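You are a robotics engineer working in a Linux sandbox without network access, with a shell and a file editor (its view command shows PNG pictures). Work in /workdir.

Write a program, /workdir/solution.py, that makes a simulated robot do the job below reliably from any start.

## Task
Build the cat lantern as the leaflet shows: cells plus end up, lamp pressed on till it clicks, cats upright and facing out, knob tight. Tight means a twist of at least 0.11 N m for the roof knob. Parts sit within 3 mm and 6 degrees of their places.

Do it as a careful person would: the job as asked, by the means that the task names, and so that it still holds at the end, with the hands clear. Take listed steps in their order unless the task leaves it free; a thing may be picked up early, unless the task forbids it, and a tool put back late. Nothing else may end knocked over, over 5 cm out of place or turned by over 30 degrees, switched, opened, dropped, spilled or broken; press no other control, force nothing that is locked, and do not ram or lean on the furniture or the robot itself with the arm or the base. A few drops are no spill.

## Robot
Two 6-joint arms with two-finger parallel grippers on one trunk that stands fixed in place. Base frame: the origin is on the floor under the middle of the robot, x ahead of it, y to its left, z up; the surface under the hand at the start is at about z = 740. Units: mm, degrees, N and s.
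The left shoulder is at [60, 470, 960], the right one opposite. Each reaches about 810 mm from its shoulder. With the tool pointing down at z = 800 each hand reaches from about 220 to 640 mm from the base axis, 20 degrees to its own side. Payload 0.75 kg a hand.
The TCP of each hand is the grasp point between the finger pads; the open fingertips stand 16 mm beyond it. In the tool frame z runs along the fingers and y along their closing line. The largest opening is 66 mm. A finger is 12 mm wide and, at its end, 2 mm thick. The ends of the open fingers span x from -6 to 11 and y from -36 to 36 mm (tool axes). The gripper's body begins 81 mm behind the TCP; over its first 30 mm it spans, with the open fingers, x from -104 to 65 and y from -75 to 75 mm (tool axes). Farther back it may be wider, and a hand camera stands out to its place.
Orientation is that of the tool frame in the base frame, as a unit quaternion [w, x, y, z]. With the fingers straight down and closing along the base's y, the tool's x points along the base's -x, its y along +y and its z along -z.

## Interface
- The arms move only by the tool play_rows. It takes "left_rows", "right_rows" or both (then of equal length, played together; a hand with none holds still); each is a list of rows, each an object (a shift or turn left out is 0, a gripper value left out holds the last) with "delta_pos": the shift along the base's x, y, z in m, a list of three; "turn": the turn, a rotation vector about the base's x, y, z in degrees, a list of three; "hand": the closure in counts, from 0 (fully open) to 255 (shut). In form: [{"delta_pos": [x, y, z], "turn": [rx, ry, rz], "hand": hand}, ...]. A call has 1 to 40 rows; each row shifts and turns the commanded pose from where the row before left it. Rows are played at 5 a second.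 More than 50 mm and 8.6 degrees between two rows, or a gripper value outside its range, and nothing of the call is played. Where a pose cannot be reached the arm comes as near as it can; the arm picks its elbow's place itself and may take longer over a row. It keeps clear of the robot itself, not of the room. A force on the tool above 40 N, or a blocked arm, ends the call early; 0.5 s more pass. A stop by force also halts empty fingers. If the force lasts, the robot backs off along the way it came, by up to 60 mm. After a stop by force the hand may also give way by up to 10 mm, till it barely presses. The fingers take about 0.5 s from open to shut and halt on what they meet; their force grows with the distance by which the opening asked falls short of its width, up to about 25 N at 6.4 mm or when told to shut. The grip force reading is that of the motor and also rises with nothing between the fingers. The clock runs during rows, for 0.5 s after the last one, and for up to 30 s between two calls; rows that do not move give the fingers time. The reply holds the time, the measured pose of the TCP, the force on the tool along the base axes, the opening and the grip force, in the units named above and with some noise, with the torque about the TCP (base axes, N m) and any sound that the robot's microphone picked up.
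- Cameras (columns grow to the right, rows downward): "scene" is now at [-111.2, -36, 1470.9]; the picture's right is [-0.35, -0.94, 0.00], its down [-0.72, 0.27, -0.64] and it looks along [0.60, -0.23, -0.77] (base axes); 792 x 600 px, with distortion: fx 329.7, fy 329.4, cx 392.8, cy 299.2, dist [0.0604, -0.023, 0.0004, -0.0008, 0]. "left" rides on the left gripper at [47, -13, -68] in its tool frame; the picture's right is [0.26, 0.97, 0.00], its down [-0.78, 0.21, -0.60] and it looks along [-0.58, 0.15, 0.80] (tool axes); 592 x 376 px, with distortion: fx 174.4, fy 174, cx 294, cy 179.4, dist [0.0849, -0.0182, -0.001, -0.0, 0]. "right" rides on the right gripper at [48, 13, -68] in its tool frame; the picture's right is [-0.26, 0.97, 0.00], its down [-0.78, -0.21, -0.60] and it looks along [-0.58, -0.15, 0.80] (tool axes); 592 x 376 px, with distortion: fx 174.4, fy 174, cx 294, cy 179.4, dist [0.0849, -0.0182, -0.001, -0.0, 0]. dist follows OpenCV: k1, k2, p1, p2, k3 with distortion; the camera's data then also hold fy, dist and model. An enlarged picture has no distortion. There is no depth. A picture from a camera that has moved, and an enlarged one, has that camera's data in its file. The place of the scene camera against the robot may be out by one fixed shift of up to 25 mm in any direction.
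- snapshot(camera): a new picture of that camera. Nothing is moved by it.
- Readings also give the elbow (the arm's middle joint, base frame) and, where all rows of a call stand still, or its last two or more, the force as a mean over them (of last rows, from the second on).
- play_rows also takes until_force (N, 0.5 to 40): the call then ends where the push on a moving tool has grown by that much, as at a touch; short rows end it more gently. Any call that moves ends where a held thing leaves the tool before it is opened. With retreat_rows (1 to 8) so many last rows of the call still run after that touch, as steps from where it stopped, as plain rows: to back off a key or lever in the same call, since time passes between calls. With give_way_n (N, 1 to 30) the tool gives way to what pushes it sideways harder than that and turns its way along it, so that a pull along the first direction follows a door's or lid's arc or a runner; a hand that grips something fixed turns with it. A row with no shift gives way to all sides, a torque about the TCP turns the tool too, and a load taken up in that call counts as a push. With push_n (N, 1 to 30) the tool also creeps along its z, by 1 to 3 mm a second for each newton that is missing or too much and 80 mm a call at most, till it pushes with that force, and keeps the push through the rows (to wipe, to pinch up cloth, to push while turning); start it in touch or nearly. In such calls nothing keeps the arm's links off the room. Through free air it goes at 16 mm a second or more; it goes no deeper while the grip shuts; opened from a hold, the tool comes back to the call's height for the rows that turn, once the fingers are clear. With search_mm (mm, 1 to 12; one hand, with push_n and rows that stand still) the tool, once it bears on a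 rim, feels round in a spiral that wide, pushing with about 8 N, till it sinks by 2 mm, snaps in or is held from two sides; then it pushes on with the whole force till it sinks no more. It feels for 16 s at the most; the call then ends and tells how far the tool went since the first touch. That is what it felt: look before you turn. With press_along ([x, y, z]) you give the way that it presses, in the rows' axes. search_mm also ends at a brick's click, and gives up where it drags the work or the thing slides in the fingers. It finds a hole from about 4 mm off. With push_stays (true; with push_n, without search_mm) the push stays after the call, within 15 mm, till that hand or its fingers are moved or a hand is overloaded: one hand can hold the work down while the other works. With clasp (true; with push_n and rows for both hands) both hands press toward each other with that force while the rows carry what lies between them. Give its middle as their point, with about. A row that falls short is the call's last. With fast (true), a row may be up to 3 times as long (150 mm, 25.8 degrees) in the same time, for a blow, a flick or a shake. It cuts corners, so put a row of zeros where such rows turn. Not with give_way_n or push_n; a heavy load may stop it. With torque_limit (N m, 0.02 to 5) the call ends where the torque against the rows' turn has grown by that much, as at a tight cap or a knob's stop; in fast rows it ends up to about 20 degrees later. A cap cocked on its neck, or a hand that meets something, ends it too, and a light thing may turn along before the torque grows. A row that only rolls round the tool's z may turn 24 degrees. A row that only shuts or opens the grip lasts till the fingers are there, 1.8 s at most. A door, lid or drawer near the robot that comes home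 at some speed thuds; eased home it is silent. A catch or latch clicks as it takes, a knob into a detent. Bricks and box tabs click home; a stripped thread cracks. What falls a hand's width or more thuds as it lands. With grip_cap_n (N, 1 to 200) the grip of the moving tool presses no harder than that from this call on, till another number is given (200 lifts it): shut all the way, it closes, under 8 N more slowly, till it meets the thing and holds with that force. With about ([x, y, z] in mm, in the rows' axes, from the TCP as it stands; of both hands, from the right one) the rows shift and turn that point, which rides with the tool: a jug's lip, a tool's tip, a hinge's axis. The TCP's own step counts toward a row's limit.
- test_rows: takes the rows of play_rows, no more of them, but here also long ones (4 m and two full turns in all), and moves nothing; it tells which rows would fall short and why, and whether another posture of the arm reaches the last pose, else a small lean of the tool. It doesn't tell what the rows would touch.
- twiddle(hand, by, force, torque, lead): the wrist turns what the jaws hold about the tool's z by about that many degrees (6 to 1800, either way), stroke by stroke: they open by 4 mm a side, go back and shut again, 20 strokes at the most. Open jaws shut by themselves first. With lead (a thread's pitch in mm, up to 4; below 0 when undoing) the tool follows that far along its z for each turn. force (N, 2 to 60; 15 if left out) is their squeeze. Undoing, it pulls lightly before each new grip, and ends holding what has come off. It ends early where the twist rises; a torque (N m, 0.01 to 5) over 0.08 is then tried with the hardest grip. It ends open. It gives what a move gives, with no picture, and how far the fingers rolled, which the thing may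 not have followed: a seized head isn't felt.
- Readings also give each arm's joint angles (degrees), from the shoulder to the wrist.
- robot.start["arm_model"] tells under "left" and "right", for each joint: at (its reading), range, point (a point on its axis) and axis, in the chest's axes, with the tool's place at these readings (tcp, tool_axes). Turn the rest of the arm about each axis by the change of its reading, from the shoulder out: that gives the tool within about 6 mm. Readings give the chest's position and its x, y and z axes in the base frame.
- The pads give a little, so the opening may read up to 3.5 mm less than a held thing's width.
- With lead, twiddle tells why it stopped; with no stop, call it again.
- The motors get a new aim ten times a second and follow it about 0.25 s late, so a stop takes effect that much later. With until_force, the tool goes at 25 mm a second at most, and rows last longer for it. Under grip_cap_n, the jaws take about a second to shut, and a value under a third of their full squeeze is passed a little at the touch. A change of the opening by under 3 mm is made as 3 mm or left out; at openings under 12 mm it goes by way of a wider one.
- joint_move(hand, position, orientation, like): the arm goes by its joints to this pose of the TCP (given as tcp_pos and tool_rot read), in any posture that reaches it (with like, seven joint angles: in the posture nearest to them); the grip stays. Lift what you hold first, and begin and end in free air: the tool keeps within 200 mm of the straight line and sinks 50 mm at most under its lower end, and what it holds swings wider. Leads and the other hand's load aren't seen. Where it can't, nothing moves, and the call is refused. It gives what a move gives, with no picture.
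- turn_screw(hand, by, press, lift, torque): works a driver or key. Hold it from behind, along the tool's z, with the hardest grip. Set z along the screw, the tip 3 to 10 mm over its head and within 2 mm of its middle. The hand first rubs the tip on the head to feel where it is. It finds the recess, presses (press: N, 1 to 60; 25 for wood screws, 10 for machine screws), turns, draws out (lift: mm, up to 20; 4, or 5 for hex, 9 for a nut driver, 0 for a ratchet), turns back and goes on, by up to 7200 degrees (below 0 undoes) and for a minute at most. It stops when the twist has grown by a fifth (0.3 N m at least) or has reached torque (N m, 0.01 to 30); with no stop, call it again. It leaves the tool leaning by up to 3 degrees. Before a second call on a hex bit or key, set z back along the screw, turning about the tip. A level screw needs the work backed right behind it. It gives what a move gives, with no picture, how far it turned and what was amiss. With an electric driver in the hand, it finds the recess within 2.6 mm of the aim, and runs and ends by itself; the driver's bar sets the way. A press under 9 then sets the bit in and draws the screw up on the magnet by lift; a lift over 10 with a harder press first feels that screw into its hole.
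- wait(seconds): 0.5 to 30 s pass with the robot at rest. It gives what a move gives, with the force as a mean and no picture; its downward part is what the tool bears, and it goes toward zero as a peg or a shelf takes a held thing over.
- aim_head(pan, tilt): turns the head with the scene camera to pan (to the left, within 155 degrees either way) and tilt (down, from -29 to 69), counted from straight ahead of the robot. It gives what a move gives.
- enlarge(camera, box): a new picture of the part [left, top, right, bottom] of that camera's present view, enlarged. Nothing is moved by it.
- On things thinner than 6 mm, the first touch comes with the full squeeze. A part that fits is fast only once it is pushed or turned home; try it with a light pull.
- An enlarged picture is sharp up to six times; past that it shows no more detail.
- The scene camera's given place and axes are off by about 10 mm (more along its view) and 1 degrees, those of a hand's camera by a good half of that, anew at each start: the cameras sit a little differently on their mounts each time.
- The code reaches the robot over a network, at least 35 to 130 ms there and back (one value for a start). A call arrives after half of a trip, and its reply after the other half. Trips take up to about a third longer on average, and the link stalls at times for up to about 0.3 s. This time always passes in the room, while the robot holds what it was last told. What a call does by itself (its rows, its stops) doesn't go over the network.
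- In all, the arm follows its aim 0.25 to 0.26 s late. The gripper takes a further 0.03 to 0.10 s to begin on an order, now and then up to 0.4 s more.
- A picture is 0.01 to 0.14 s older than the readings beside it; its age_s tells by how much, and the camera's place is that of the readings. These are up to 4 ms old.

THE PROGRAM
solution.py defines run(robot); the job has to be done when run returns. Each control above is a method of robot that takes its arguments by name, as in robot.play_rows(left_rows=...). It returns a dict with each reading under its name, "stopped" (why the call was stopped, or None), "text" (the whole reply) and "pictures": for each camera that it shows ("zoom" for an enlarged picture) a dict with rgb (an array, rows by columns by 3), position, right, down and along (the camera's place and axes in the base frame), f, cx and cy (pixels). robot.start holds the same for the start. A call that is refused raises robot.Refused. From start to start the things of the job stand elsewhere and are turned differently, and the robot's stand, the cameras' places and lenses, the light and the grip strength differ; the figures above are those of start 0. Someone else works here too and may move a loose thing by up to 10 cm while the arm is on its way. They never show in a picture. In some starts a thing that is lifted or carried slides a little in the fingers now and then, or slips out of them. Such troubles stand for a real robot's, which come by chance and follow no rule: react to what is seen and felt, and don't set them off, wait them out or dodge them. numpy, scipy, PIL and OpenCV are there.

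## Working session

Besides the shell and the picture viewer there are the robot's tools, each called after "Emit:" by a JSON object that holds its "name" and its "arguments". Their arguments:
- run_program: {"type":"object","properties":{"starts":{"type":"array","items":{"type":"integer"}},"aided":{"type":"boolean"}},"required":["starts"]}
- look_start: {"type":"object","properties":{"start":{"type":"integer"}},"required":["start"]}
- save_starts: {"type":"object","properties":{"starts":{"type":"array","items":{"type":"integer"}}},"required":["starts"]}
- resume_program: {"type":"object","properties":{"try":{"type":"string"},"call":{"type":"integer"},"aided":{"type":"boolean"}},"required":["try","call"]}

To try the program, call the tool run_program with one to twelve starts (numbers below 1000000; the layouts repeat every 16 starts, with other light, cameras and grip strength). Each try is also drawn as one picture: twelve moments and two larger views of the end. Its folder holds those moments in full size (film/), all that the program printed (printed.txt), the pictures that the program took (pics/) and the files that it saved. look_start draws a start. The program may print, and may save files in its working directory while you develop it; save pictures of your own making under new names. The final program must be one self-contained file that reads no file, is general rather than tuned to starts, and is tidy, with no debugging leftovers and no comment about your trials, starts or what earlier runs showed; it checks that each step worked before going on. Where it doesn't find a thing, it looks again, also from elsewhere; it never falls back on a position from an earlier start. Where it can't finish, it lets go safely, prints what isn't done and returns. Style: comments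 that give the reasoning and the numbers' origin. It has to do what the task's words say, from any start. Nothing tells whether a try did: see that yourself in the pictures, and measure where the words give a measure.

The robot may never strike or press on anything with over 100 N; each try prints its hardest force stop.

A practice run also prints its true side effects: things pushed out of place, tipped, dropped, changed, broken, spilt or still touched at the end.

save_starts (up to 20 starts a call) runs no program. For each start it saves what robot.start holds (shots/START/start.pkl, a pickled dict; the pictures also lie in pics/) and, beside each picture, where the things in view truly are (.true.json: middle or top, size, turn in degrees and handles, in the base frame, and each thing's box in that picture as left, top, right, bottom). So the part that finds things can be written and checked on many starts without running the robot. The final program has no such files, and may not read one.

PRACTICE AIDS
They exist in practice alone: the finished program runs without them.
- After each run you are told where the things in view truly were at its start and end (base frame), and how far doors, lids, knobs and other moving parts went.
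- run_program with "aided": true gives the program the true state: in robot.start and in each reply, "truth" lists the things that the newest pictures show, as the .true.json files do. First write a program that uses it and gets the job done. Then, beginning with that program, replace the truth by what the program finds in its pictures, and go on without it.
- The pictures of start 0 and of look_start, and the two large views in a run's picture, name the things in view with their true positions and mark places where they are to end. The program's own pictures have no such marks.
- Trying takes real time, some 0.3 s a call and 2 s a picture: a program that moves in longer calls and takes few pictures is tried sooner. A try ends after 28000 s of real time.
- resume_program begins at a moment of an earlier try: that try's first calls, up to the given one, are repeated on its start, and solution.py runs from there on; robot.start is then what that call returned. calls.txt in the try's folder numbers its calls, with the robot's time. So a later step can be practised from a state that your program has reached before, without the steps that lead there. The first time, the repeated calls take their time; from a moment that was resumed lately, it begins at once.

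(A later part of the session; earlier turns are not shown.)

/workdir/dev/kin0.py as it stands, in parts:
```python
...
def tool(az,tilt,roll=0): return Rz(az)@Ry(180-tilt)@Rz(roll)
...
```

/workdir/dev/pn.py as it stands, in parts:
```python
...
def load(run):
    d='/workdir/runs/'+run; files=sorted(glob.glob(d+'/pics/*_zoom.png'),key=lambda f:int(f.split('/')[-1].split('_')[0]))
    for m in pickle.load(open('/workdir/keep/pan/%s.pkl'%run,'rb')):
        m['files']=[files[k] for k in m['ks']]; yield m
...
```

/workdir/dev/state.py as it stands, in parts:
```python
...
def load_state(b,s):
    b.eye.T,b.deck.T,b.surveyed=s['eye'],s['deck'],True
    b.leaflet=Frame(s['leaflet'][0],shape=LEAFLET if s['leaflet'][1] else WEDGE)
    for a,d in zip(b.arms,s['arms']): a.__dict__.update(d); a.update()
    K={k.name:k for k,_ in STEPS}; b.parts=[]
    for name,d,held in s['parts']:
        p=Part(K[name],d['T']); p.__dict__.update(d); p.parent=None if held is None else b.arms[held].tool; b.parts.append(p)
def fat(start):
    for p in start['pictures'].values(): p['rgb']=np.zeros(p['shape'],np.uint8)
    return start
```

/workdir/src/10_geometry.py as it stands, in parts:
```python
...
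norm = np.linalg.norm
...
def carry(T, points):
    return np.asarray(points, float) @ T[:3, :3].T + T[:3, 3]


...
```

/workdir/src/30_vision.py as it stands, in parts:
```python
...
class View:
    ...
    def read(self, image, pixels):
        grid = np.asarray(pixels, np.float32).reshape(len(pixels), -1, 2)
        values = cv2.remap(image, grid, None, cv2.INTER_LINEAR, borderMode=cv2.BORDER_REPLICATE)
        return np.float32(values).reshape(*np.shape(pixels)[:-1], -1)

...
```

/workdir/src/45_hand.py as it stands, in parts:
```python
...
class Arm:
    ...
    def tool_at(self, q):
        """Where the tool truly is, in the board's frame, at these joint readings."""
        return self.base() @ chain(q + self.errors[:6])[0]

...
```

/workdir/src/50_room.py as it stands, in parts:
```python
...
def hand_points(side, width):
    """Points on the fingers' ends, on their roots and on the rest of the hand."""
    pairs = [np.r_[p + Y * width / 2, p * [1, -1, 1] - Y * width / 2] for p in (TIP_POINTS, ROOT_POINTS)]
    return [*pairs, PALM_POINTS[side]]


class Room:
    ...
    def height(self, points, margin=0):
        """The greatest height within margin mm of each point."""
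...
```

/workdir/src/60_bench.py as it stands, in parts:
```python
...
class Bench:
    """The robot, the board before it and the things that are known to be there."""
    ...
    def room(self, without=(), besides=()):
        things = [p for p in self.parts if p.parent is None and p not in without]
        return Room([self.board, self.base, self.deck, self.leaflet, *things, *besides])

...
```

View /workdir/runs/026_start168/film.png

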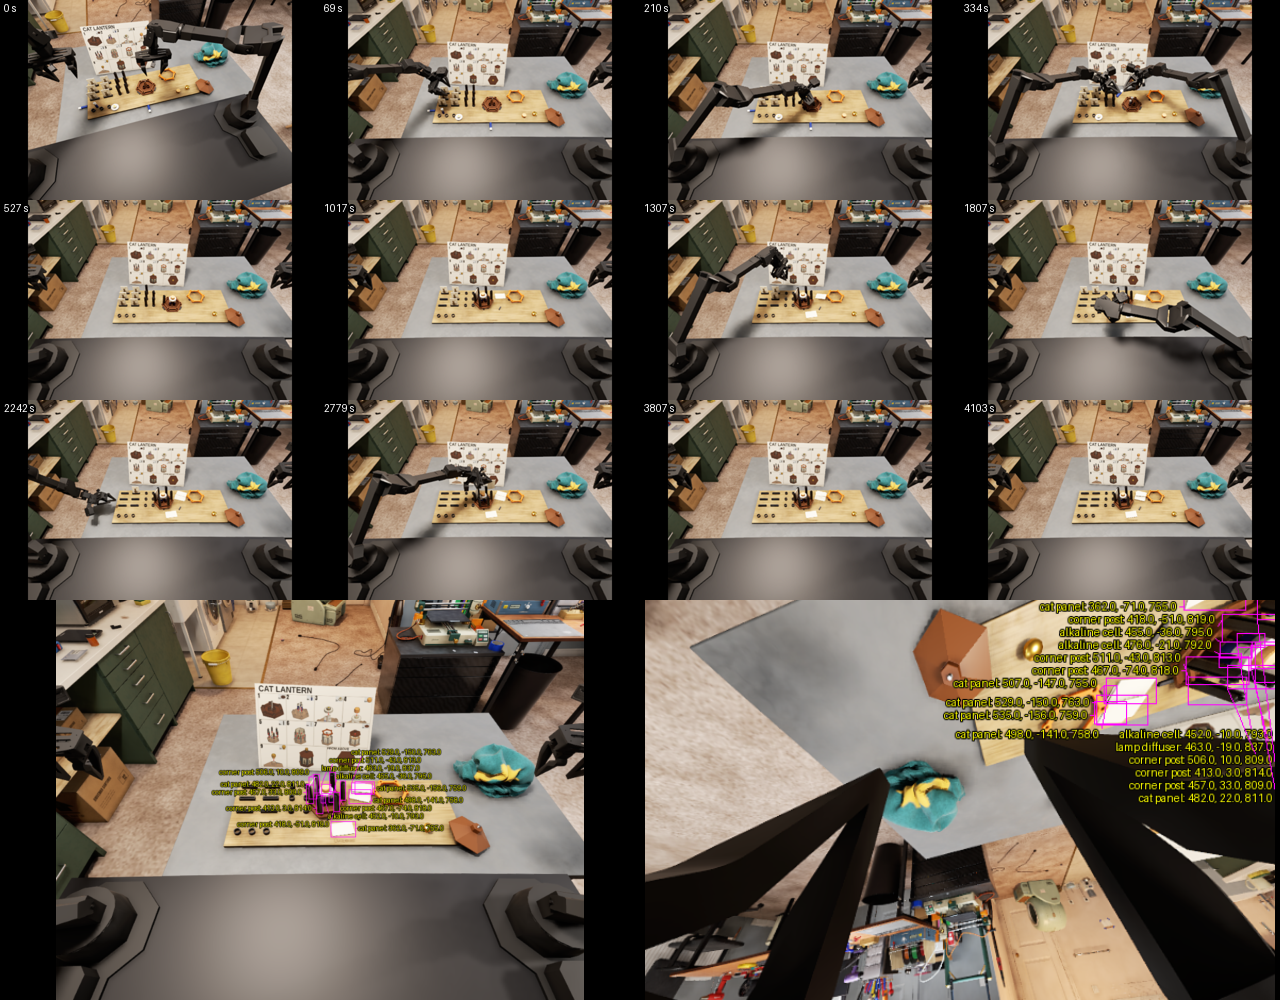

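```bash
cd /workdir && awk '{n=substr($2,2)+0; if(n>=482&&n<=606)print}' runs/026_start168/out.txt | sed -E 's/ +/ /g; s/\[ /[/g' | cut -c1-190; cat rep.py ov.py
```

```text
 775.9 #482 measure post [(0.7, 80), (0.81, 416)] [0.78 0.72] [-0.07 0.77 0.03 0.62 0.2 -1.26]
 775.9 #482 SEATED post [-0.07 0.77 0.03 0.62 0.2 -1.26]
 775.9 #482 mem 272
 775.9 #482 CHOSE panel [-6.39 325. 35.47] left tilt 37.00 [0. 0. 61.]
 784.7 #483 travel left 3 [-44.77 46.86 63.91 26.59 98.99 -137.27] 
 791.5 #484 surprise left 28.40 [-0.21 -0.05 -0.84 1.24 0.33] [1 1 1 0 1 1]
 791.5 #485 tool left 0.80 800 [1.24 1.24 0.28 -0.01 0.08 0.08]
 791.5 #487 measure panel [(0.96, 146), (0.98, 210)] [0.81 0.76] [-0.34 -0.18 0.61 -0.27 1.13 -0.12]
 794.6 #489 tool left 0.81 777 [-0.28 0.48 1. 0.01 -0.1 0.02]
 794.6 #491 measure panel [(0.95, 155), (0.98, 206)] [0.81 0.76] [0. 0.04 -0.05 -0.01 0.04 0.05]
 800.0 #493 reached [0. 0. 0.] [2.5 1.63 1.9 -0.25 0.53 0.03] [2.2 -3.4 -2.3]
 801.4 #494 reached [-1.25 -0.82 -0.95] [1.29 1.64 0.31 -0.37 0.38 0.3 ] [3.3 -4.8 -2.2]
 802.7 #495 reached [-1.89 -1.63 -1.11] [0.36 0.93 0.72 -0.37 0.34 0.2 ] [2.3 -2.8 -1.3]
 803.6 #496 gripped panel 1.90 [-0.13 0.43 0.93 -0.45 0.35 -0.03] [-3.2 3.4 0. ]
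 805.6 #497 bring left 2.44 0 inf inf
 805.6 #497 travel left 2 [-56.84 42.32 56.59 22.46 50.69 -35.33] 
 811.8 #498 surprise left 29.89 [0.19 -1.01 1.68 0.78 -1.21 -0.73] [1 1 1 1 1 1]
 811.8 #499 tool left 0.71 492 [1.49 -0.26 0.81 -0.22 0.02 0.2 ]
 811.8 #501 measure panel [(0.84, 69), (0.93, 249)] [0.89] [-0.53 1. 0.34 0.59 0.34 -0.18]
 814.8 #502 down 84.10 0 [-0.73 -0.15 1.58] [-2.5 4.1 -1.3]
 814.8 #503 tool left 0.68 520 [0.08 -0.42 0.04 0.01 0.06 -0.02]
 814.8 #506 measure panel [(0.83, 66), (0.94, 251), (0.97, 227)] [0.93] [0.02 -0.16 0.34 0.27 0.08 -0.06]
 814.8 #506 line [0.99 -0.89 0. 0.16 0.33 -0.16] 85.88
 819.7 #507 down 69.50 0 [-1.93 0.59 -3.5 ] [-3.4 4.4 -2.4]
 819.7 #508 tool left 0.67 582 [-0.27 0.14 0.5 -0.07 -0.01 -0.11]
 819.7 #511 measure panel [(0.83, 46), (0.94, 221), (0.97, 223)] [0.92] [-0. -0.4 0.14 -0.01 0.03 0.1 ]
 819.7 #511 line [0.14 -1.19 0. -0.83 0.45 0.02] 65.75
 823.1 #512 down 60 0 [0.56 -1.47 2.88] [4.3 -6.9 2. ]
 825.7 #513 down 42 0 [-1.78 1.72 -4.07] [-2.7 2.9 -1.2]
 827.9 #514 down 24 0 [-1.83 1.59 -3.2 ] [-6. 7.8 -3.2]
 830.4 #515 down 0 0 [0.74 -0.59 1.15] [4.1 -7.8 1.5]
 832.0 #516 down -1 2 [0.77 -0.78 2.04] [6.2 -9.1 0.7]
 833.5 #517 down -1 5 [0.84 -0.46 2.04] [-1.2 2.7 0.1]
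 836.8 #521 tool left 0.65 475 [-0.74 0.2 -0.19 0.01 0.14 -0.08]
 836.8 #523 measure panel [(1.0, 17), (0.91, 45)] [0.74 0.64] [-0.39 0.03 0.42 0.04 0.5 0.21]
 836.8 #523 SEATED panel [-0.06 -0.03 0.42 0.04 0.5 -0.19]
 836.8 #523 mem 272
 836.8 #523 CHOSE panel [48.61 325. 35.47] left tilt 22.00 [0. 0. 61.]
 845.2 #524 travel left 1 [-36.81 47.07 57.53 18.5 92.12 51.36] 
 849.8 #525 surprise left 15.21 [0.27 -0.23 -0.2 -0.22 0.2 ] [1 1 1 0 1 1]
 849.8 #526 tool left 0.62 426 [-3.08 -0.65 -0.84 0.31 -0.53 -0.29]
 849.8 #528 measure panel [(0.89, 154), (0.74, 252)] [0.8 0.75] [0.82 3.57 1.93 0.59 -0.24 0.33]
 852.8 #529 surprise left 29.67 [0.17 -0.52 -0.05 -0.71 0.03 0.17] [1 1 1 1 1 1]
 852.8 #530 tool left 0.65 407 [0.23 -0.01 -0.11 0.04 0.06 -0.12]
 852.8 #532 measure panel [(0.95, 153), (0.67, 260)] [0.74 0.68] [0.81 0.43 -1.56 -0.2 0.67 -0.08]
 857.8 #534 reached [0. 0. 0.] [-1. -0.28 0.99 -0.03 0.54 0.17] [11.5 -8.8 -2.7]
 859.2 #535 reached [0.5 0.14 -0.49] [-0.61 0.06 2.11 -0.16 0.39 0.24] [14.8 -10.1 -2.9]
 860.5 #536 reached [0.8 0.11 -1.55] [0.58 0.67 -0.44 -0.03 0.51 0.06] [11.1 -7.7 -1.1]
 861.6 #537 gripped panel 1.90 [-0.25 -0.35 -0.74 -0.01 0.6 0.26] [4.3 -3.1 0.5]
 863.5 #538 bring left inf 0 inf 20.67
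 863.5 #538 travel left 2 [-52.16 15.86 99.52 -26.99 25.32 -111.97] 
 871.3 #539 surprise left 22.13 [-0.28 -0.32 -0.1 2.21 0.21 -2.35] [1 1 1 1 1 1]
 871.3 #540 tool left 0.38 305 [-0.31 0.52 -0.22 -0.39 -0.16 0.18]
 871.3 #541 board 0.66 [0.08 -4.28 -0. -0. -0. -0.05]
 871.3 #541 tool left 0.38 287 [-0.01 0.17 -0.2 -0. 0.03 -0. ]
 871.3 #543 measure panel [(0.94, 140), (0.91, 181)] [0.7 0.74 0.73] [-0.16 -4.08 -1.26 -1.31 0.31 -0.37]
 875.1 #544 travel right 1 [52.21 11.2 104.02 28.66 23.78 -72.75] 
 880.1 #546 tool right 0.63 468 [0.05 0.11 -0.06 -0.05 0.01 -0.05]
 880.1 #548 measure panel [(0.94, 142), (0.94, 249)] [0.89] [-0.46 0.04 0.43 -0.07 -0.14 0.01]
 885.1 #550 reached [0. 0. 0.] [2.3 -0.35 -0.01 -0.01 0.05 0.23] [-1.7 -1.5 -3.2]
 886.5 #551 reached [-1.15 0.18 0. ] [0.1 2.73 0.49 -0.2 0.07 0.19] [-0.7 0. -0.6]
 887.8 #552 reached [-1.2 -1.19 -0.24] [-0.08 -0.08 -0.17 -0.08 -0.07 -0.03] [0.3 0.1 -2.1]
 888.8 #553 gripped panel 1.80 [-0.06 -0.47 -0.31 -0.08 -0.15 -0.29] [1.4 0.8 0.4]
 892.3 #556 tool right 0.65 473 [-0.25 0.23 -0.14 -0.04 -0.17 0.02]
 892.3 #558 measure panel [(0.91, 166), (0.95, 193)] [0.89] [0.15 0.11 0.91 0.02 -0.14 -0.07]
 892.3 #558 travel left 1 [5.7 -29.96 116.7 -1. 83.31 5.73] 
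 898.1 #559 bring right inf 0 inf 14.08
 898.1 #559 travel right 1 [35.95 43.85 79.52 84.14 83.66 -42.34] 
 903.2 #561 tool right 0.73 98 [0.05 0.1 -0.23 0.12 0.02 0.06]
 903.2 #563 measure panel [(0.77, 209), (0.95, 195)] [0.84] [-0.15 -0.49 -0.87 0.22 -0.02 -0.16]
 905.1 #564 travel left 1 [-29.93 44.57 77.09 -83.95 88.33 39.34] 
 909.9 #566 tool left 0.30 246 [0.17 0.2 0.12 -0.03 0.08 -0.01]
 909.9 #567 tool left 0.30 246 [0.17 0.2 0.12 -0.03 0.08 -0.01]
 909.9 #569 measure panel [(0.76, 209), (0.94, 251)] [0.8 0.75] [0.42 0.22 0.42 0.19 -0.1 -0.06]
 916.0 #571 reached [0. 0. 0.] [-0.95 0.73 -0.52 0.07 -0.04 -0.1 ] [9.6 -6.3 -2.2]
 917.1 #572 gripped panel 1.80 [-1.04 0.04 -0.44 0.17 -0.06 0.11] [5.5 -3.8 0.3]
 920.6 #575 tool left 0.31 303 [0.01 -0.12 -0.2 0. -0.11 -0.04]
 920.6 #576 tool left 0.31 303 [0.01 -0.12 -0.2 0. -0.11 -0.04]
 920.6 #578 measure panel [(0.7, 203), (0.97, 258)] [0.87] [-0.68 0.2 0.48 0.2 0.32 -0.2 ]
 920.6 #578 travel right 1 [-5.7 -29.96 116.7 1. 83.31 -5.73] 
 927.0 #579 bring left 7.04 16 inf inf
 927.0 #579 travel left 1 [-41. 52.47 48.78 -57.65 50.81 77. ] 
 931.5 #581 tool left 0.53 465 [0.04 0.92 -0.83 -0.46 -0.31 -0.31]
 931.5 #583 measure panel [(0.92, 163), (0.91, 257)] [0.87] [0.09 -0.1 -0.05 -0.23 -0.09 -0.04]
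 934.7 #584 down 84.10 0 [0.18 0.41 0.3 ] [9.9 -8.8 -0.4]
 934.7 #585 tool left 0.53 513 [0.28 0.51 -0.26 -0.01 -0.11 -0.23]
 934.7 #588 measure panel [(0.88, 160), (0.88, 254), (0.95, 284)] [0.9] [-0.17 0.46 -0.66 0.2 0.14 -0.03]
 934.7 #588 line [-0.43 0.7 0. 0.18 0.32 -0.98] 83.91
 939.4 #589 down 69.50 0 [0.2 0.18 0.36] [8.9 -7.4 -0.6]
 940.7 #590 down 68.50 2 [-0.54 0.78 -0.76] [-9.4 8.2 -0.2]
 940.7 #591 tool left 0.47 554 [-0.12 -0.32 -0.25 -0.13 -0.05 -0.17]
 940.7 #594 measure panel [(0.8, 136), (0.81, 249), (0.79, 270)] [0.78 0.73 0.73] [0.01 -0. -0.46 -0.12 -0.01 -0.03]
 940.7 #594 line [1.37 -0.24 0. -0.39 -0.11 -2.85] 67.69
 946.0 #595 down 60 0 [1.88 -0.22 -1.72] [6.6 -5.1 1.1]
 948.3 #596 down 42 0 [0.07 -0.94 2.41] [-0.9 -0.2 0. ]
 951.0 #597 down 24 0 [-0.62 -0.63 2.21] [-10.8 8.5 0.6]
 952.9 #598 down 16 0 [-0.97 -4.78 7.96] [-5.4 4.3 3.2]
 956.6 #602 tool left 0.26 333 [-0.42 0.97 1.26 -0.01 -0.11 -0.11]
 956.6 #603 tool left 0.26 333 [-0.42 0.97 1.26 -0.01 -0.11 -0.11]
 956.6 #605 measure panel [(0.42, 60), (0.29, 17)] [0.29 -0.05] [-0.3 0. 1.23 -0.55 -1.17 -0.66]
 956.6 #605 TROUBLE the panel is not where it was
 960.1 #606 travel left 1 [5.7 -29.96 116.7 -1. 83.31 5.73] 
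import pickle,sys,glob
L=pickle.load(open(glob.glob('/workdir/runs/'+sys.argv[1]+'*/log.pkl')[0],'rb'))
for n in map(int,sys.argv[2:]):
    name,k,r=L[n]; print('#',n,name,{a:(b if not a.endswith('rows') else len(b)) for a,b in k.items()})
    print('  '+'\n  '.join(x for x in r['text'].split('\n') if not x.startswith(('left_','chest','head','right_elbow')) ))
import sys,glob,cv2,numpy as np
# ov.py run out cols scale first last [step] : sheet of overlay pictures by call number
run,out,cols,sc,a,b=sys.argv[1],sys.argv[2],int(sys.argv[3]),float(sys.argv[4]),int(sys.argv[5]),int(sys.argv[6])
d=glob.glob('/workdir/runs/'+run+'*')[0]
fs=sorted(glob.glob(d+'/o[0-9]*_*.jpg'),key=lambda f:[int(x) for x in f.split('/')[-1][1:-4].split('_')])
fs=[f for f in fs if a<=int(f.split('/')[-1][1:5])<=b]
W=int(592*sc);H=int(400*sc); S=np.zeros((H*((len(fs)+cols-1)//cols),W*cols,3),'u1')
for k,f in enumerate(fs):
    im=cv2.imread(f); s=min(W/im.shape[1],H/im.shape[0]); im=cv2.resize(im,(int(im.shape[1]*s),int(im.shape[0]*s)),interpolation=cv2.INTER_AREA if s<1 else cv2.INTER_CUBIC)
    S[k//cols*H:k//cols*H+im.shape[0],k%cols*W:k%cols*W+im.shape[1]]=im
cv2.imwrite('/workdir/pics/'+out+'.png',S); print(len(fs))
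```

```bash
cd /workdir && python ov.py 026_start168 a 3 1 506 543 && python rep.py 026_start168 517 518 519 524 525 2>&1 | cut -c1-300; python - <<'E'
import pickle
L=pickle.load(open('/workdir/runs/026_start168/log.pkl','rb'))
import numpy as np
for n in range(512,530):
    name,k,r=L[n]
    print(n,name,len(k.get('left_rows',[])),r.get('t'),r.get('left_tcp_pos'),r.get('left_ft_force'),r.get('left_gripper_width'),r.get('heard'))
E
```

```text
14
# 517 play_rows {'left_rows': 5}
  t: 833.5
  right_tcp_pos: [294.8, -490.8, 1069.0]
  right_tool_rot: [0.088, 0.0, 0.996, 0.0]
  right_ft_force: [0.3, -0.2, -0.9]
  right_torque: [-0.03, 0.0, 0.01]
  right_gripper_width: 29.5
  right_finger_force: 0.1
  right_joint angles: [-5.9, -30.0, 0.0, 116.9, 1.0, 83.1, -6.0]
  left joints allow a turn about the tool's z of: [210.0, -130.0]
# 518 play_rows {'left_rows': 1}
  t: 834.5
  right_tcp_pos: [294.8, -490.7, 1069.0]
  right_tool_rot: [0.088, 0.0, 0.996, 0.0]
  right_ft_force: [0.2, -0.4, -1.0]
  right_mean force: [-0.17, -0.01, -0.06]
  right_torque: [0.0, -0.01, 0.03]
  right_gripper_width: 29.5
  right_finger_force: 0.1
  right_joint angles: [-5.9, -30.0, 0.0, 116.9, 1.0, 83.1, -6.0]
  left joints allow a turn about the tool's z of: [210.0, -130.0]
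# 519 play_rows {'left_rows': 9}
  t: 836.8
  right_tcp_pos: [294.8, -490.7, 1069.0]
  right_tool_rot: [0.088, 0.0, 0.996, 0.0]
  right_ft_force: [0.1, 0.2, -0.1]
  right_torque: [0.02, 0.03, 0.0]
  right_gripper_width: 29.5
  right_finger_force: 0.1
  right_joint angles: [-5.9, -30.0, 0.0, 116.9, 1.0, 83.1, -6.0]
  left joints allow a turn about the tool's z of: [210.0, -130.0]
# 524 play_rows {'left_rows': 1}
  t: 845.2
  right_tcp_pos: [294.8, -490.7, 1069.0]
  right_tool_rot: [0.088, 0.0, 0.996, 0.0]
  right_ft_force: [0.0, -0.1, 0.0]
  right_mean force: [-0.16, -0.15, -0.1]
  right_torque: [-0.01, 0.0, 0.01]
  right_gripper_width: 29.5
  right_finger_force: 0.1
  right_joint angles: [-5.9, -30.0, 0.0, 116.9, 1.0, 83.1, -6.0]
  left joints allow a turn about the tool's z of: [210.0, -130.0]
# 525 play_rows {'left_rows': 20}
  t: 849.8
  right_tcp_pos: [294.8, -490.8, 1069.0]
  right_tool_rot: [0.088, 0.0, 0.996, 0.0]
  right_ft_force: [0.2, 0.4, -0.3]
  right_torque: [0.04, 0.01, 0.03]
  right_gripper_width: 29.5
  right_finger_force: 0.1
  right_joint angles: [-5.9, -30.0, 0.0, 116.9, 1.0, 83.1, -6.0]
  left joints allow a turn about the tool's z of: [120.0, -220.0]
512 play_rows 5 823.1 [463.9, -39.7, 905.5] [4.3, -6.9, 2.0] 1.8 None
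513 play_rows 10 825.7 [462.7, -37.6, 880.7] [-2.7, 2.9, -1.2] 1.8 None
514 play_rows 8 827.9 [462.6, -37.9, 863.6] [-6.0, 7.8, -3.2] 1.8 None
515 play_rows 10 830.4 [464.8, -39.7, 843.9] [4.1, -7.8, 1.5] 1.8 None
516 play_rows 5 832.0 [464.7, -39.7, 843.8] [6.2, -9.1, 0.7] 1.8 None
517 play_rows 5 833.5 [464.6, -39.6, 843.8] [-1.2, 2.7, 0.1] 1.8 None
518 play_rows 1 834.5 [463.9, -39.5, 843.0] [5.5, -10.6, -0.5] 14.8 None
519 play_rows 9 836.8 [444.6, -28.5, 870.8] [9.5, -15.5, -2.1] 14.8 None
520 enlarge 0 None None None None None
521 enlarge 0 None None None None None
522 enlarge 0 None None None None None
523 enlarge 0 None None None None None
524 play_rows 1 845.2 [444.4, -28.3, 871.2] [5.2, -8.4, -2.0] 14.8 None
525 play_rows 20 849.8 [493.5, 224.6, 861.9] [1.6, -1.0, -0.6] 14.8 None
526 enlarge 0 None None None None None
527 enlarge 0 None None None None None
528 enlarge 0 None None None None None
529 play_rows 5 852.8 [495.4, 230.4, 863.0] [9.8, -7.2, -2.6] 14.8 None
```

View /workdir/pics/a.png

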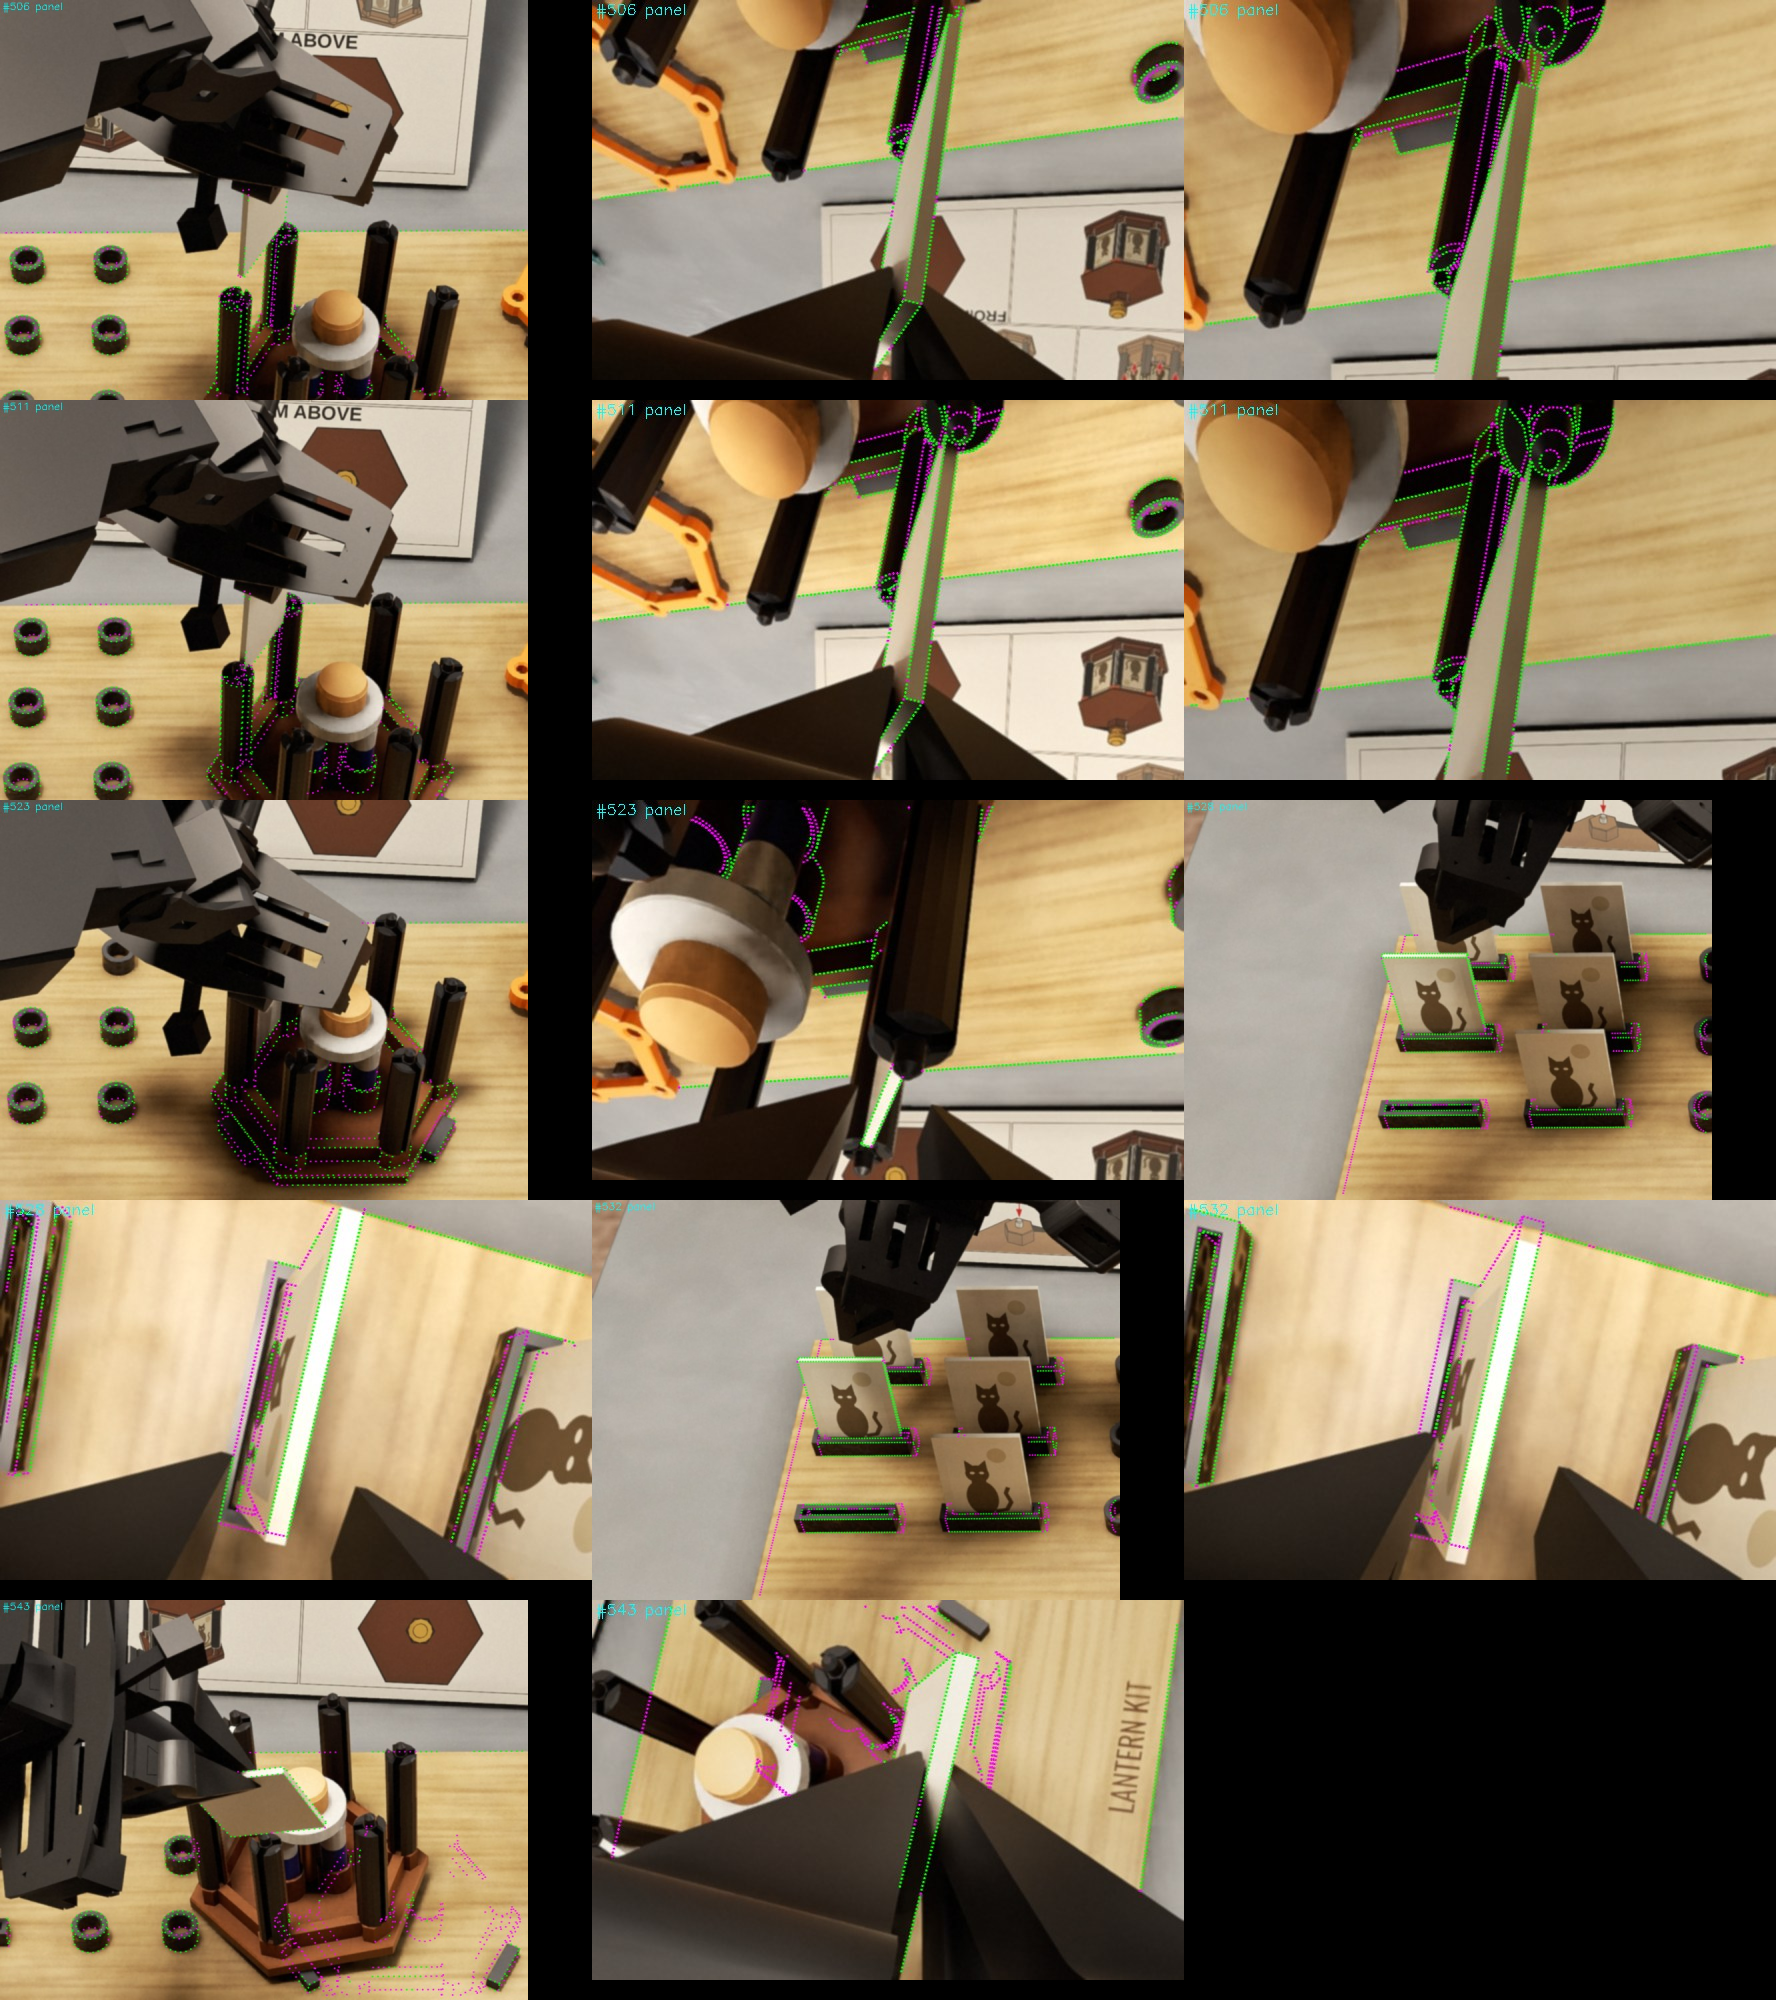

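```bash
cd /workdir && cat dev/state.py; cat dev/rp.py; cat dev/all.py; python - <<'E'
import pickle
import numpy as np
L=pickle.load(open('/workdir/runs/026_start168/log.pkl','rb'))
np.set_printoptions(precision=1,suppress=True)
for n in (519,524,525):
    print(L[n][2]['left_joint angles'],L[n][2]['left_tcp_pos'],L[n][2]['t'])
for r in L[525][1]['left_rows']: print(np.array(r['delta_pos'])*1000,np.array(r['turn']))
print(L[525][2]['text'])
E
```

```text
# ---- dev: state snapshots for resume_program
import pickle, base64, zlib
def slim(start):
    s={a:b for a,b in start.items() if a!='pictures'}
    s['pictures']={a:dict({x:y for x,y in p.items() if x!='rgb'},shape=np.shape(p['rgb'])) for a,p in start['pictures'].items()}
    return s
def dump_state(b):
    return pickle.loads(pickle.dumps(dict(start=slim(b.robot.start),eye=b.eye.T,deck=b.deck.T,leaflet=(b.leaflet.T,b.leaflet.shape is LEAFLET),
        arms=[{k:v for k,v in a.__dict__.items() if isinstance(v,(np.ndarray,float,int)) or k=='sightings'} for a in b.arms],
        parts=[(p.kind.name,{k:v for k,v in p.__dict__.items() if k not in('kind','shape','points','parent')},[a.tool for a in b.arms].index(p.parent) if p.parent else None) for p in b.parts])))
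def load_state(b,s):
    b.eye.T,b.deck.T,b.surveyed=s['eye'],s['deck'],True
    b.leaflet=Frame(s['leaflet'][0],shape=LEAFLET if s['leaflet'][1] else WEDGE)
    for a,d in zip(b.arms,s['arms']): a.__dict__.update(d); a.update()
    K={k.name:k for k,_ in STEPS}; b.parts=[]
    for name,d,held in s['parts']:
        p=Part(K[name],d['T']); p.__dict__.update(d); p.parent=None if held is None else b.arms[held].tool; b.parts.append(p)
def fat(start):
    for p in start['pictures'].values(): p['rgb']=np.zeros(p['shape'],np.uint8)
    return start
# rp.py : replay helper.  G=replay('023_start89') gives the run's own program with a robot that plays its log back
import sys,glob,pickle,re,os,cv2,time
import numpy as np
np.set_printoptions(precision=2,suppress=True,linewidth=200)
class Stop(BaseException): pass
def replay(run,src=None,verbose=False):
    d=(glob.glob('/workdir/keep/'+run)+glob.glob('/workdir/runs/'+run))[0]
    G={'ALL':[],'dbg':(lambda *a:print(*a)) if verbose else (lambda *a:None),'keep':lambda *a:None,'mark':lambda b:None,'SKIP':[]}
    exec(compile(src or open(d+'/solution.py').read().split('# ---- dev harness')[0],'sol','exec'),G)
    L=pickle.load(open(d+'/log.pkl','rb')); files=sorted(glob.glob(d+'/pics/*_zoom.png'),key=lambda f:int(f.split('/')[-1].split('_')[0]))
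    class R:
        start=L[0][2]; n=0; k=0; Refused=KeyError; until=1e9
        def __getattr__(s,name):
            def g(**k):
                if s.n+1>=len(L) or s.n>=s.until: raise Stop()
                s.n+=1; nm,kk,r=L[s.n]
                if nm!=name or (name=='enlarge' and k!=kk): print('differs at',s.n,nm,name,str(k)[:80],str(kk)[:80])
                assert nm==name
                if name=='enlarge': r=dict(r,pictures={'zoom':dict(r['pictures']['zoom'],rgb=cv2.imread(files[s.k])[...,::-1].copy())}); s.k+=1
                return r
            return g
    G['R']=R(); G['L']=L
    return G
import glob,pickle,time,json,sys,os,re
ALL=[]
def dbg(*a): pass
def keep(*a): pass
for _f in sorted(glob.glob('/workdir/src/*.py')): exec(compile(re.sub(r'(?m)^(\s*)#dbg ',r'\1',open(_f).read()),_f,'exec'))
np.set_printoptions(precision=2,suppress=True,linewidth=200)
def load(run):
    L=pickle.load(open(f'/workdir/runs/{run}/log.pkl','rb'))
    for l in L:
        if 'pic' in l and l['pic']['rgb'].ndim<3: l['pic']['rgb']=cv2.imdecode(l['pic']['rgb'],1)
    return L
def static():
    return [Frame(at(),shape=BOARD),Frame(at(),shape=BASE),Frame(at(*FRAME_REST),shape=FRAME)]+[Frame(at(*p,1,-90),shape=POST) for p in POST_HOLDERS]+[Frame(at(*p,.3)@pose(R=turn(Y*2.3)),shape=PANEL) for p in PANEL_RACKS]
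def overlay(v,things,others=(),sc=1,title=''):
    im=cv2.resize(v.smooth,None,fx=sc,fy=sc,interpolation=cv2.INTER_CUBIC)
    o=Outline(v,list(things),list(others),most=3000); ok=o.agreement()
    for q,a in zip(o.pixels,ok):
        cv2.circle(im,tuple(np.round(((q+.5)*sc-.5)*8).astype(int)),6,(0,255,0) if a else (255,0,255),-1,cv2.LINE_AA,3)
    cv2.putText(im,title,(3,14),0,.5,(0,255,255),1)
    return im
def sheet(ims,out='/workdir/pics/a.png',cols=3):
    h=max(i.shape[0] for i in ims); w=max(i.shape[1] for i in ims)
    W=np.zeros((h*((len(ims)+cols-1)//cols),w*cols,3),'u1')
    for k,i in enumerate(ims): W[k//cols*h:k//cols*h+i.shape[0],k%cols*w:k%cols*w+i.shape[1]]=i
    cv2.imwrite(out,W[...,::-1])
class Fake:
    def __init__(s,n): s.start=pickle.load(open(f'/workdir/shots/{n}/start.pkl','rb'))
POST00={0:(382,42),1:(482,-8),2:(482,42),3:(432,92),4:(482,42),5:(382,-58),6:(482,-8),7:(432,-108),8:(432,42),9:(382,-58),10:(382,92),11:(432,-8),12:(432,92),13:(432,-8),14:(482,-58),15:(432,92)}
def origin(n): return np.array([POST00[n%16][0]+8,POST00[n%16][1]-122,754.])
def rundir(run):
    return (glob.glob(f'/workdir/keep/{run}*')+glob.glob(f'/workdir/runs/{run}*'))[0]
class Log:
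    def __init__(s,run):
        s.d=rundir(run); s.all=pickle.load(open(s.d+'/log.pkl','rb')); s.start=s.all[0][2]
        s.calls=[l for l in s.all if l[0]!='note']; s.notes=[l[1] for l in s.all if l[0]=='note']
    def pic(s,n):
        k=sum(c[0]=='enlarge' for c in s.calls[:n]); f=sorted(glob.glob(s.d+'/pics/*_zoom.png'),key=lambda f:int(f.split('/')[-1].split('_')[0]))[k]
        p=s.calls[n][2]['pictures']['zoom']; return dict(p,rgb=cv2.imread(f)[...,::-1].copy())
def survey(n):
    """scene views, hand views (frozen), truth of survey run of layout n"""
    L=Log('0[01][089]_start%d'%(16+n)); S=[]; H=[]
    for k in L.notes:
        v=View(L.pic(k['n']),Frame(k['cam'])); v.n=k['n']
        v.covers=[Frame(k['deck'],shape=DECK)]
        for T,w,F,side in zip(k['tools'],k['widths'],k['forearms'],('right','left')):
            v.covers+=[Frame(T@at(y=s*w/2),shape=f) for f,s in zip(FINGERS,(1,-1))]+[Frame(T,shape=PALMS[side]),Frame(F,shape=LOWER_ARM)]
        (S if k['tag']=='scene' else H).append(v)
    tr={(t['name'],tuple(t['centre'])):t for k in L.notes for t in L.calls[k['n']][2].get('truth',[]) if 'centre' in t}
    return S,H,list(tr.values()),L
[57.6, 43.0, 0.0, 67.2, -25.6, 42.2, 41.6] [444.6, -28.5, 870.8] 836.8
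[57.7, 42.9, 0.0, 67.4, -25.7, 42.1, 41.7] [444.4, -28.3, 871.2] 845.2
[37.1, 47.3, 0.0, 57.7, -19.2, 92.3, -51.2] [493.5, 224.6, 861.9] 849.8
[  4.3   4.4 -12. ] [ 2.7  0.5 -0.4]
[ 4.   7.  -1.5] [ 2.2 -0.  -0.9]
[ 5.5 10.1 -2.1] [ 3.1  0.1 -1.3]
[ 7.3 14.9 -2.8] [ 4.5  0.4 -2. ]
[ 9.3 21.8 -3.6] [ 6.3  1.1 -3.1]
[ 8.7 24.8 -3.3] [ 6.8  2.  -3.7]
[ 6.8 24.7 -2.5] [ 6.4  2.8 -4. ]
[ 5.  24.4 -1.6] [ 5.9  3.5 -4.1]
[ 3.2 23.9 -0.7] [ 5.4  4.2 -4.2]
[ 1.7 23.3  0.3] [ 4.7  4.8 -4.3]
[ 0.2 22.5  1.2] [ 4.1  5.4 -4.4]
[-1.1 21.6  2.1] [ 3.3  5.9 -4.3]
[-1.3 14.   2. ] [ 1.8  4.2 -2.9]
[-1.   8.2  1.4] [ 0.9  2.6 -1.7]
[-0.7  4.9  0.9] [ 0.5  1.6 -1. ]
[-0.4  2.9  0.6] [ 0.3  1.  -0.6]
[-0.1  0.4  0.1] [ 0.   0.1 -0.1]
[0. 0. 0.] [0. 0. 0.]
[0. 0. 0.] [0. 0. 0.]
[-0.3 -0.5  5.3] [-0.2 -0.6 -0.1]
t: 849.8
left_tcp_pos: [493.5, 224.6, 861.9]
left_tool_rot: [-0.168, 0.691, 0.687, 0.146]
left_ft_force: [1.6, -1.0, -0.6]
left_torque: [0.1, 0.23, 0.07]
left_gripper_width: 14.8
left_finger_force: 0.0
left_joint angles: [37.1, 47.3, 0.0, 57.7, -19.2, 92.3, -51.2]
left_elbow: [268.0, 313.1, 1120.0]
right_tcp_pos: [294.8, -490.8, 1069.0]
right_tool_rot: [0.088, 0.0, 0.996, 0.0]
right_ft_force: [0.2, 0.4, -0.3]
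right_torque: [0.04, 0.01, 0.03]
right_gripper_width: 29.5
right_finger_force: 0.1
right_joint angles: [-5.9, -30.0, 0.0, 116.9, 1.0, 83.1, -6.0]
right_elbow: [-38.0, -459.9, 1249.9]
left joints allow a turn about the tool's z of: [120.0, -220.0]
chest position: [0.0, -0.0, 960.0]
chest axes: [[1.0, 0.0, 0.0], [0.0, 1.0, 0.0], [0.0, 0.0, 1.0]]
head pan, tilt: [0.1, 50.0]
```

```bash
cd /workdir/dev && cat > t1.py <<'E'
exec(open('all.py').read()); exec(open('state.py').read())
S=pickle.load(open('/workdir/runs/026_start168/states.pkl','rb')); L=pickle.load(open('/workdir/runs/026_start168/log.pkl','rb'))
s=S[523]
class R: start=fat(s['start'])
b=Bench(R); load_state(b,s); a=b.arms[1]
goal=np.array([-36.81,47.07,57.53,18.5,92.12,51.36]); room=b.room()
print(a.q,a.tool.T)
for f in np.linspace(0,.5,21):
    q=a.q+(goal-a.q)*f; T=a.tool_at(q); out=[]
    for P in hand_points(a.side,a.width):
        p=carry(T,P); out.append([float((p[:,2]-room.height(p,m)).min()) for m in (0,4,8,12,18)])
    print('%.2f'%f,T[:3,3],'%.0f'%norm(T[:3,3]-a.tool.T[:3,3]),np.round(np.array(out),0).ravel())
E
python t1.py
```

```text
[-57.63  42.99  67.19  25.6   42.17 -41.59] [[ -0.71   0.5    0.49   1.45]
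 [  0.41   0.86  -0.28  51.86]
 [ -0.57   0.    -0.82 118.74]
 [  0.     0.     0.     1.  ]]
0.00 [  1.45  51.86 118.74] 0 [ 9.  7.  1.  1.  1. 69. 37. 30. 26. 26. 94. 87. 87. 80. 79.]
0.03 [  5.2   58.25 117.23] 8 [ 4. -1. -1. -1. -1. 35. 28. 24. 24. 24. 91. 91. 84. 77. 77.]
0.05 [  8.81  64.67 115.77] 15 [ 5.  0. -2. -2. -2. 33. 27. 27. 22. 22. 82. 82. 82. 75. 74.]
0.08 [ 12.27  71.13 114.37] 23 [14.  6.  2. -1. -4. 32. 25. 21. 20. 20. 85. 78. 78. 71. 70.]
0.10 [ 15.59  77.62 113.02] 30 [25. 19. 10.  4. -3. 31. 23. 23. 18. 18. 81. 75. 74. 69. 67.]
0.12 [ 18.77  84.13 111.73] 37 [93. 29. 23. 14.  5. 39. 32. 27. 22. 17. 76. 71. 71. 71. 65.]
0.15 [ 21.8   90.66 110.5 ] 45 [91. 91. 34. 26. 16. 48. 45. 37. 30. 20. 80. 73. 68. 68. 68.]
0.18 [ 24.69  97.22 109.33] 52 [ 90.  90.  90.  80.  26.  57.  50.  44.  39.  30. 117.  77.  70.  70.  66.]
0.20 [ 27.44 103.78 108.21] 59 [ 89.  82.  80.  80.  80.  65.  60.  53.  48.  37. 128. 115. 115.  74.  67.]
0.23 [ 30.06 110.36 107.16] 66 [ 80.  79.  79.  79.  75. 111. 104.  63.  53.  46. 128. 126. 112. 112.  71.]
0.25 [ 32.53 116.94 106.17] 73 [ 78.  78.  74.  74.  74. 110. 103. 102.  61.  51. 129. 129. 122. 110. 103.]
0.28 [ 34.87 123.53 105.24] 80 [ 79.  74.  73.  73.  73. 108. 101.  97.  97.  59. 130. 125. 119. 119. 108.]
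0.30 [ 37.07 130.12 104.37] 87 [ 75.  73.  73.  73.  73. 108. 100.  96.  96.  96. 131. 130. 122. 115. 115.]
0.33 [ 39.13 136.7  103.56] 94 [ 74.  73.  73.  72.  72. 107. 107. 100.  95.  95. 132. 131. 119. 118. 111.]
0.35 [ 41.06 143.28 102.82] 101 [ 84.  77.  73.  72.  71. 107. 107. 103.  99.  94. 133. 129. 129. 128. 114.]
0.38 [ 42.87 149.85 102.15] 108 [ 79.  75.  75.  71.  71. 106. 104. 101.  98.  98. 134. 130. 129. 120. 111.]
0.40 [ 44.54 156.4  101.53] 114 [ 75.  70.  70.  70.  70. 106. 104. 104. 100.  97. 129. 129. 129. 120.  75.]
0.43 [ 46.08 162.94 100.99] 121 [ 70.  70.  70.  70.  70. 106. 104. 104.  97.  96. 130. 130.  76.  76.  76.]
0.45 [ 47.5  169.46 100.5 ] 128 [ 70.  70.  70.  70.  70. 104. 104.  97.  97.  92. 130.  78.  78.  78.  78.]
0.48 [ 48.79 175.95 100.09] 134 [ 69.  69.  69.  69.  69. 105.  98.  97.  93.  75.  79.  79.  79.  79.  72.]
0.50 [ 49.96 182.42  99.74] 141 [69. 69. 69. 69. 69. 98. 93. 91. 75. 68. 93. 81. 81. 74. 72.]
```

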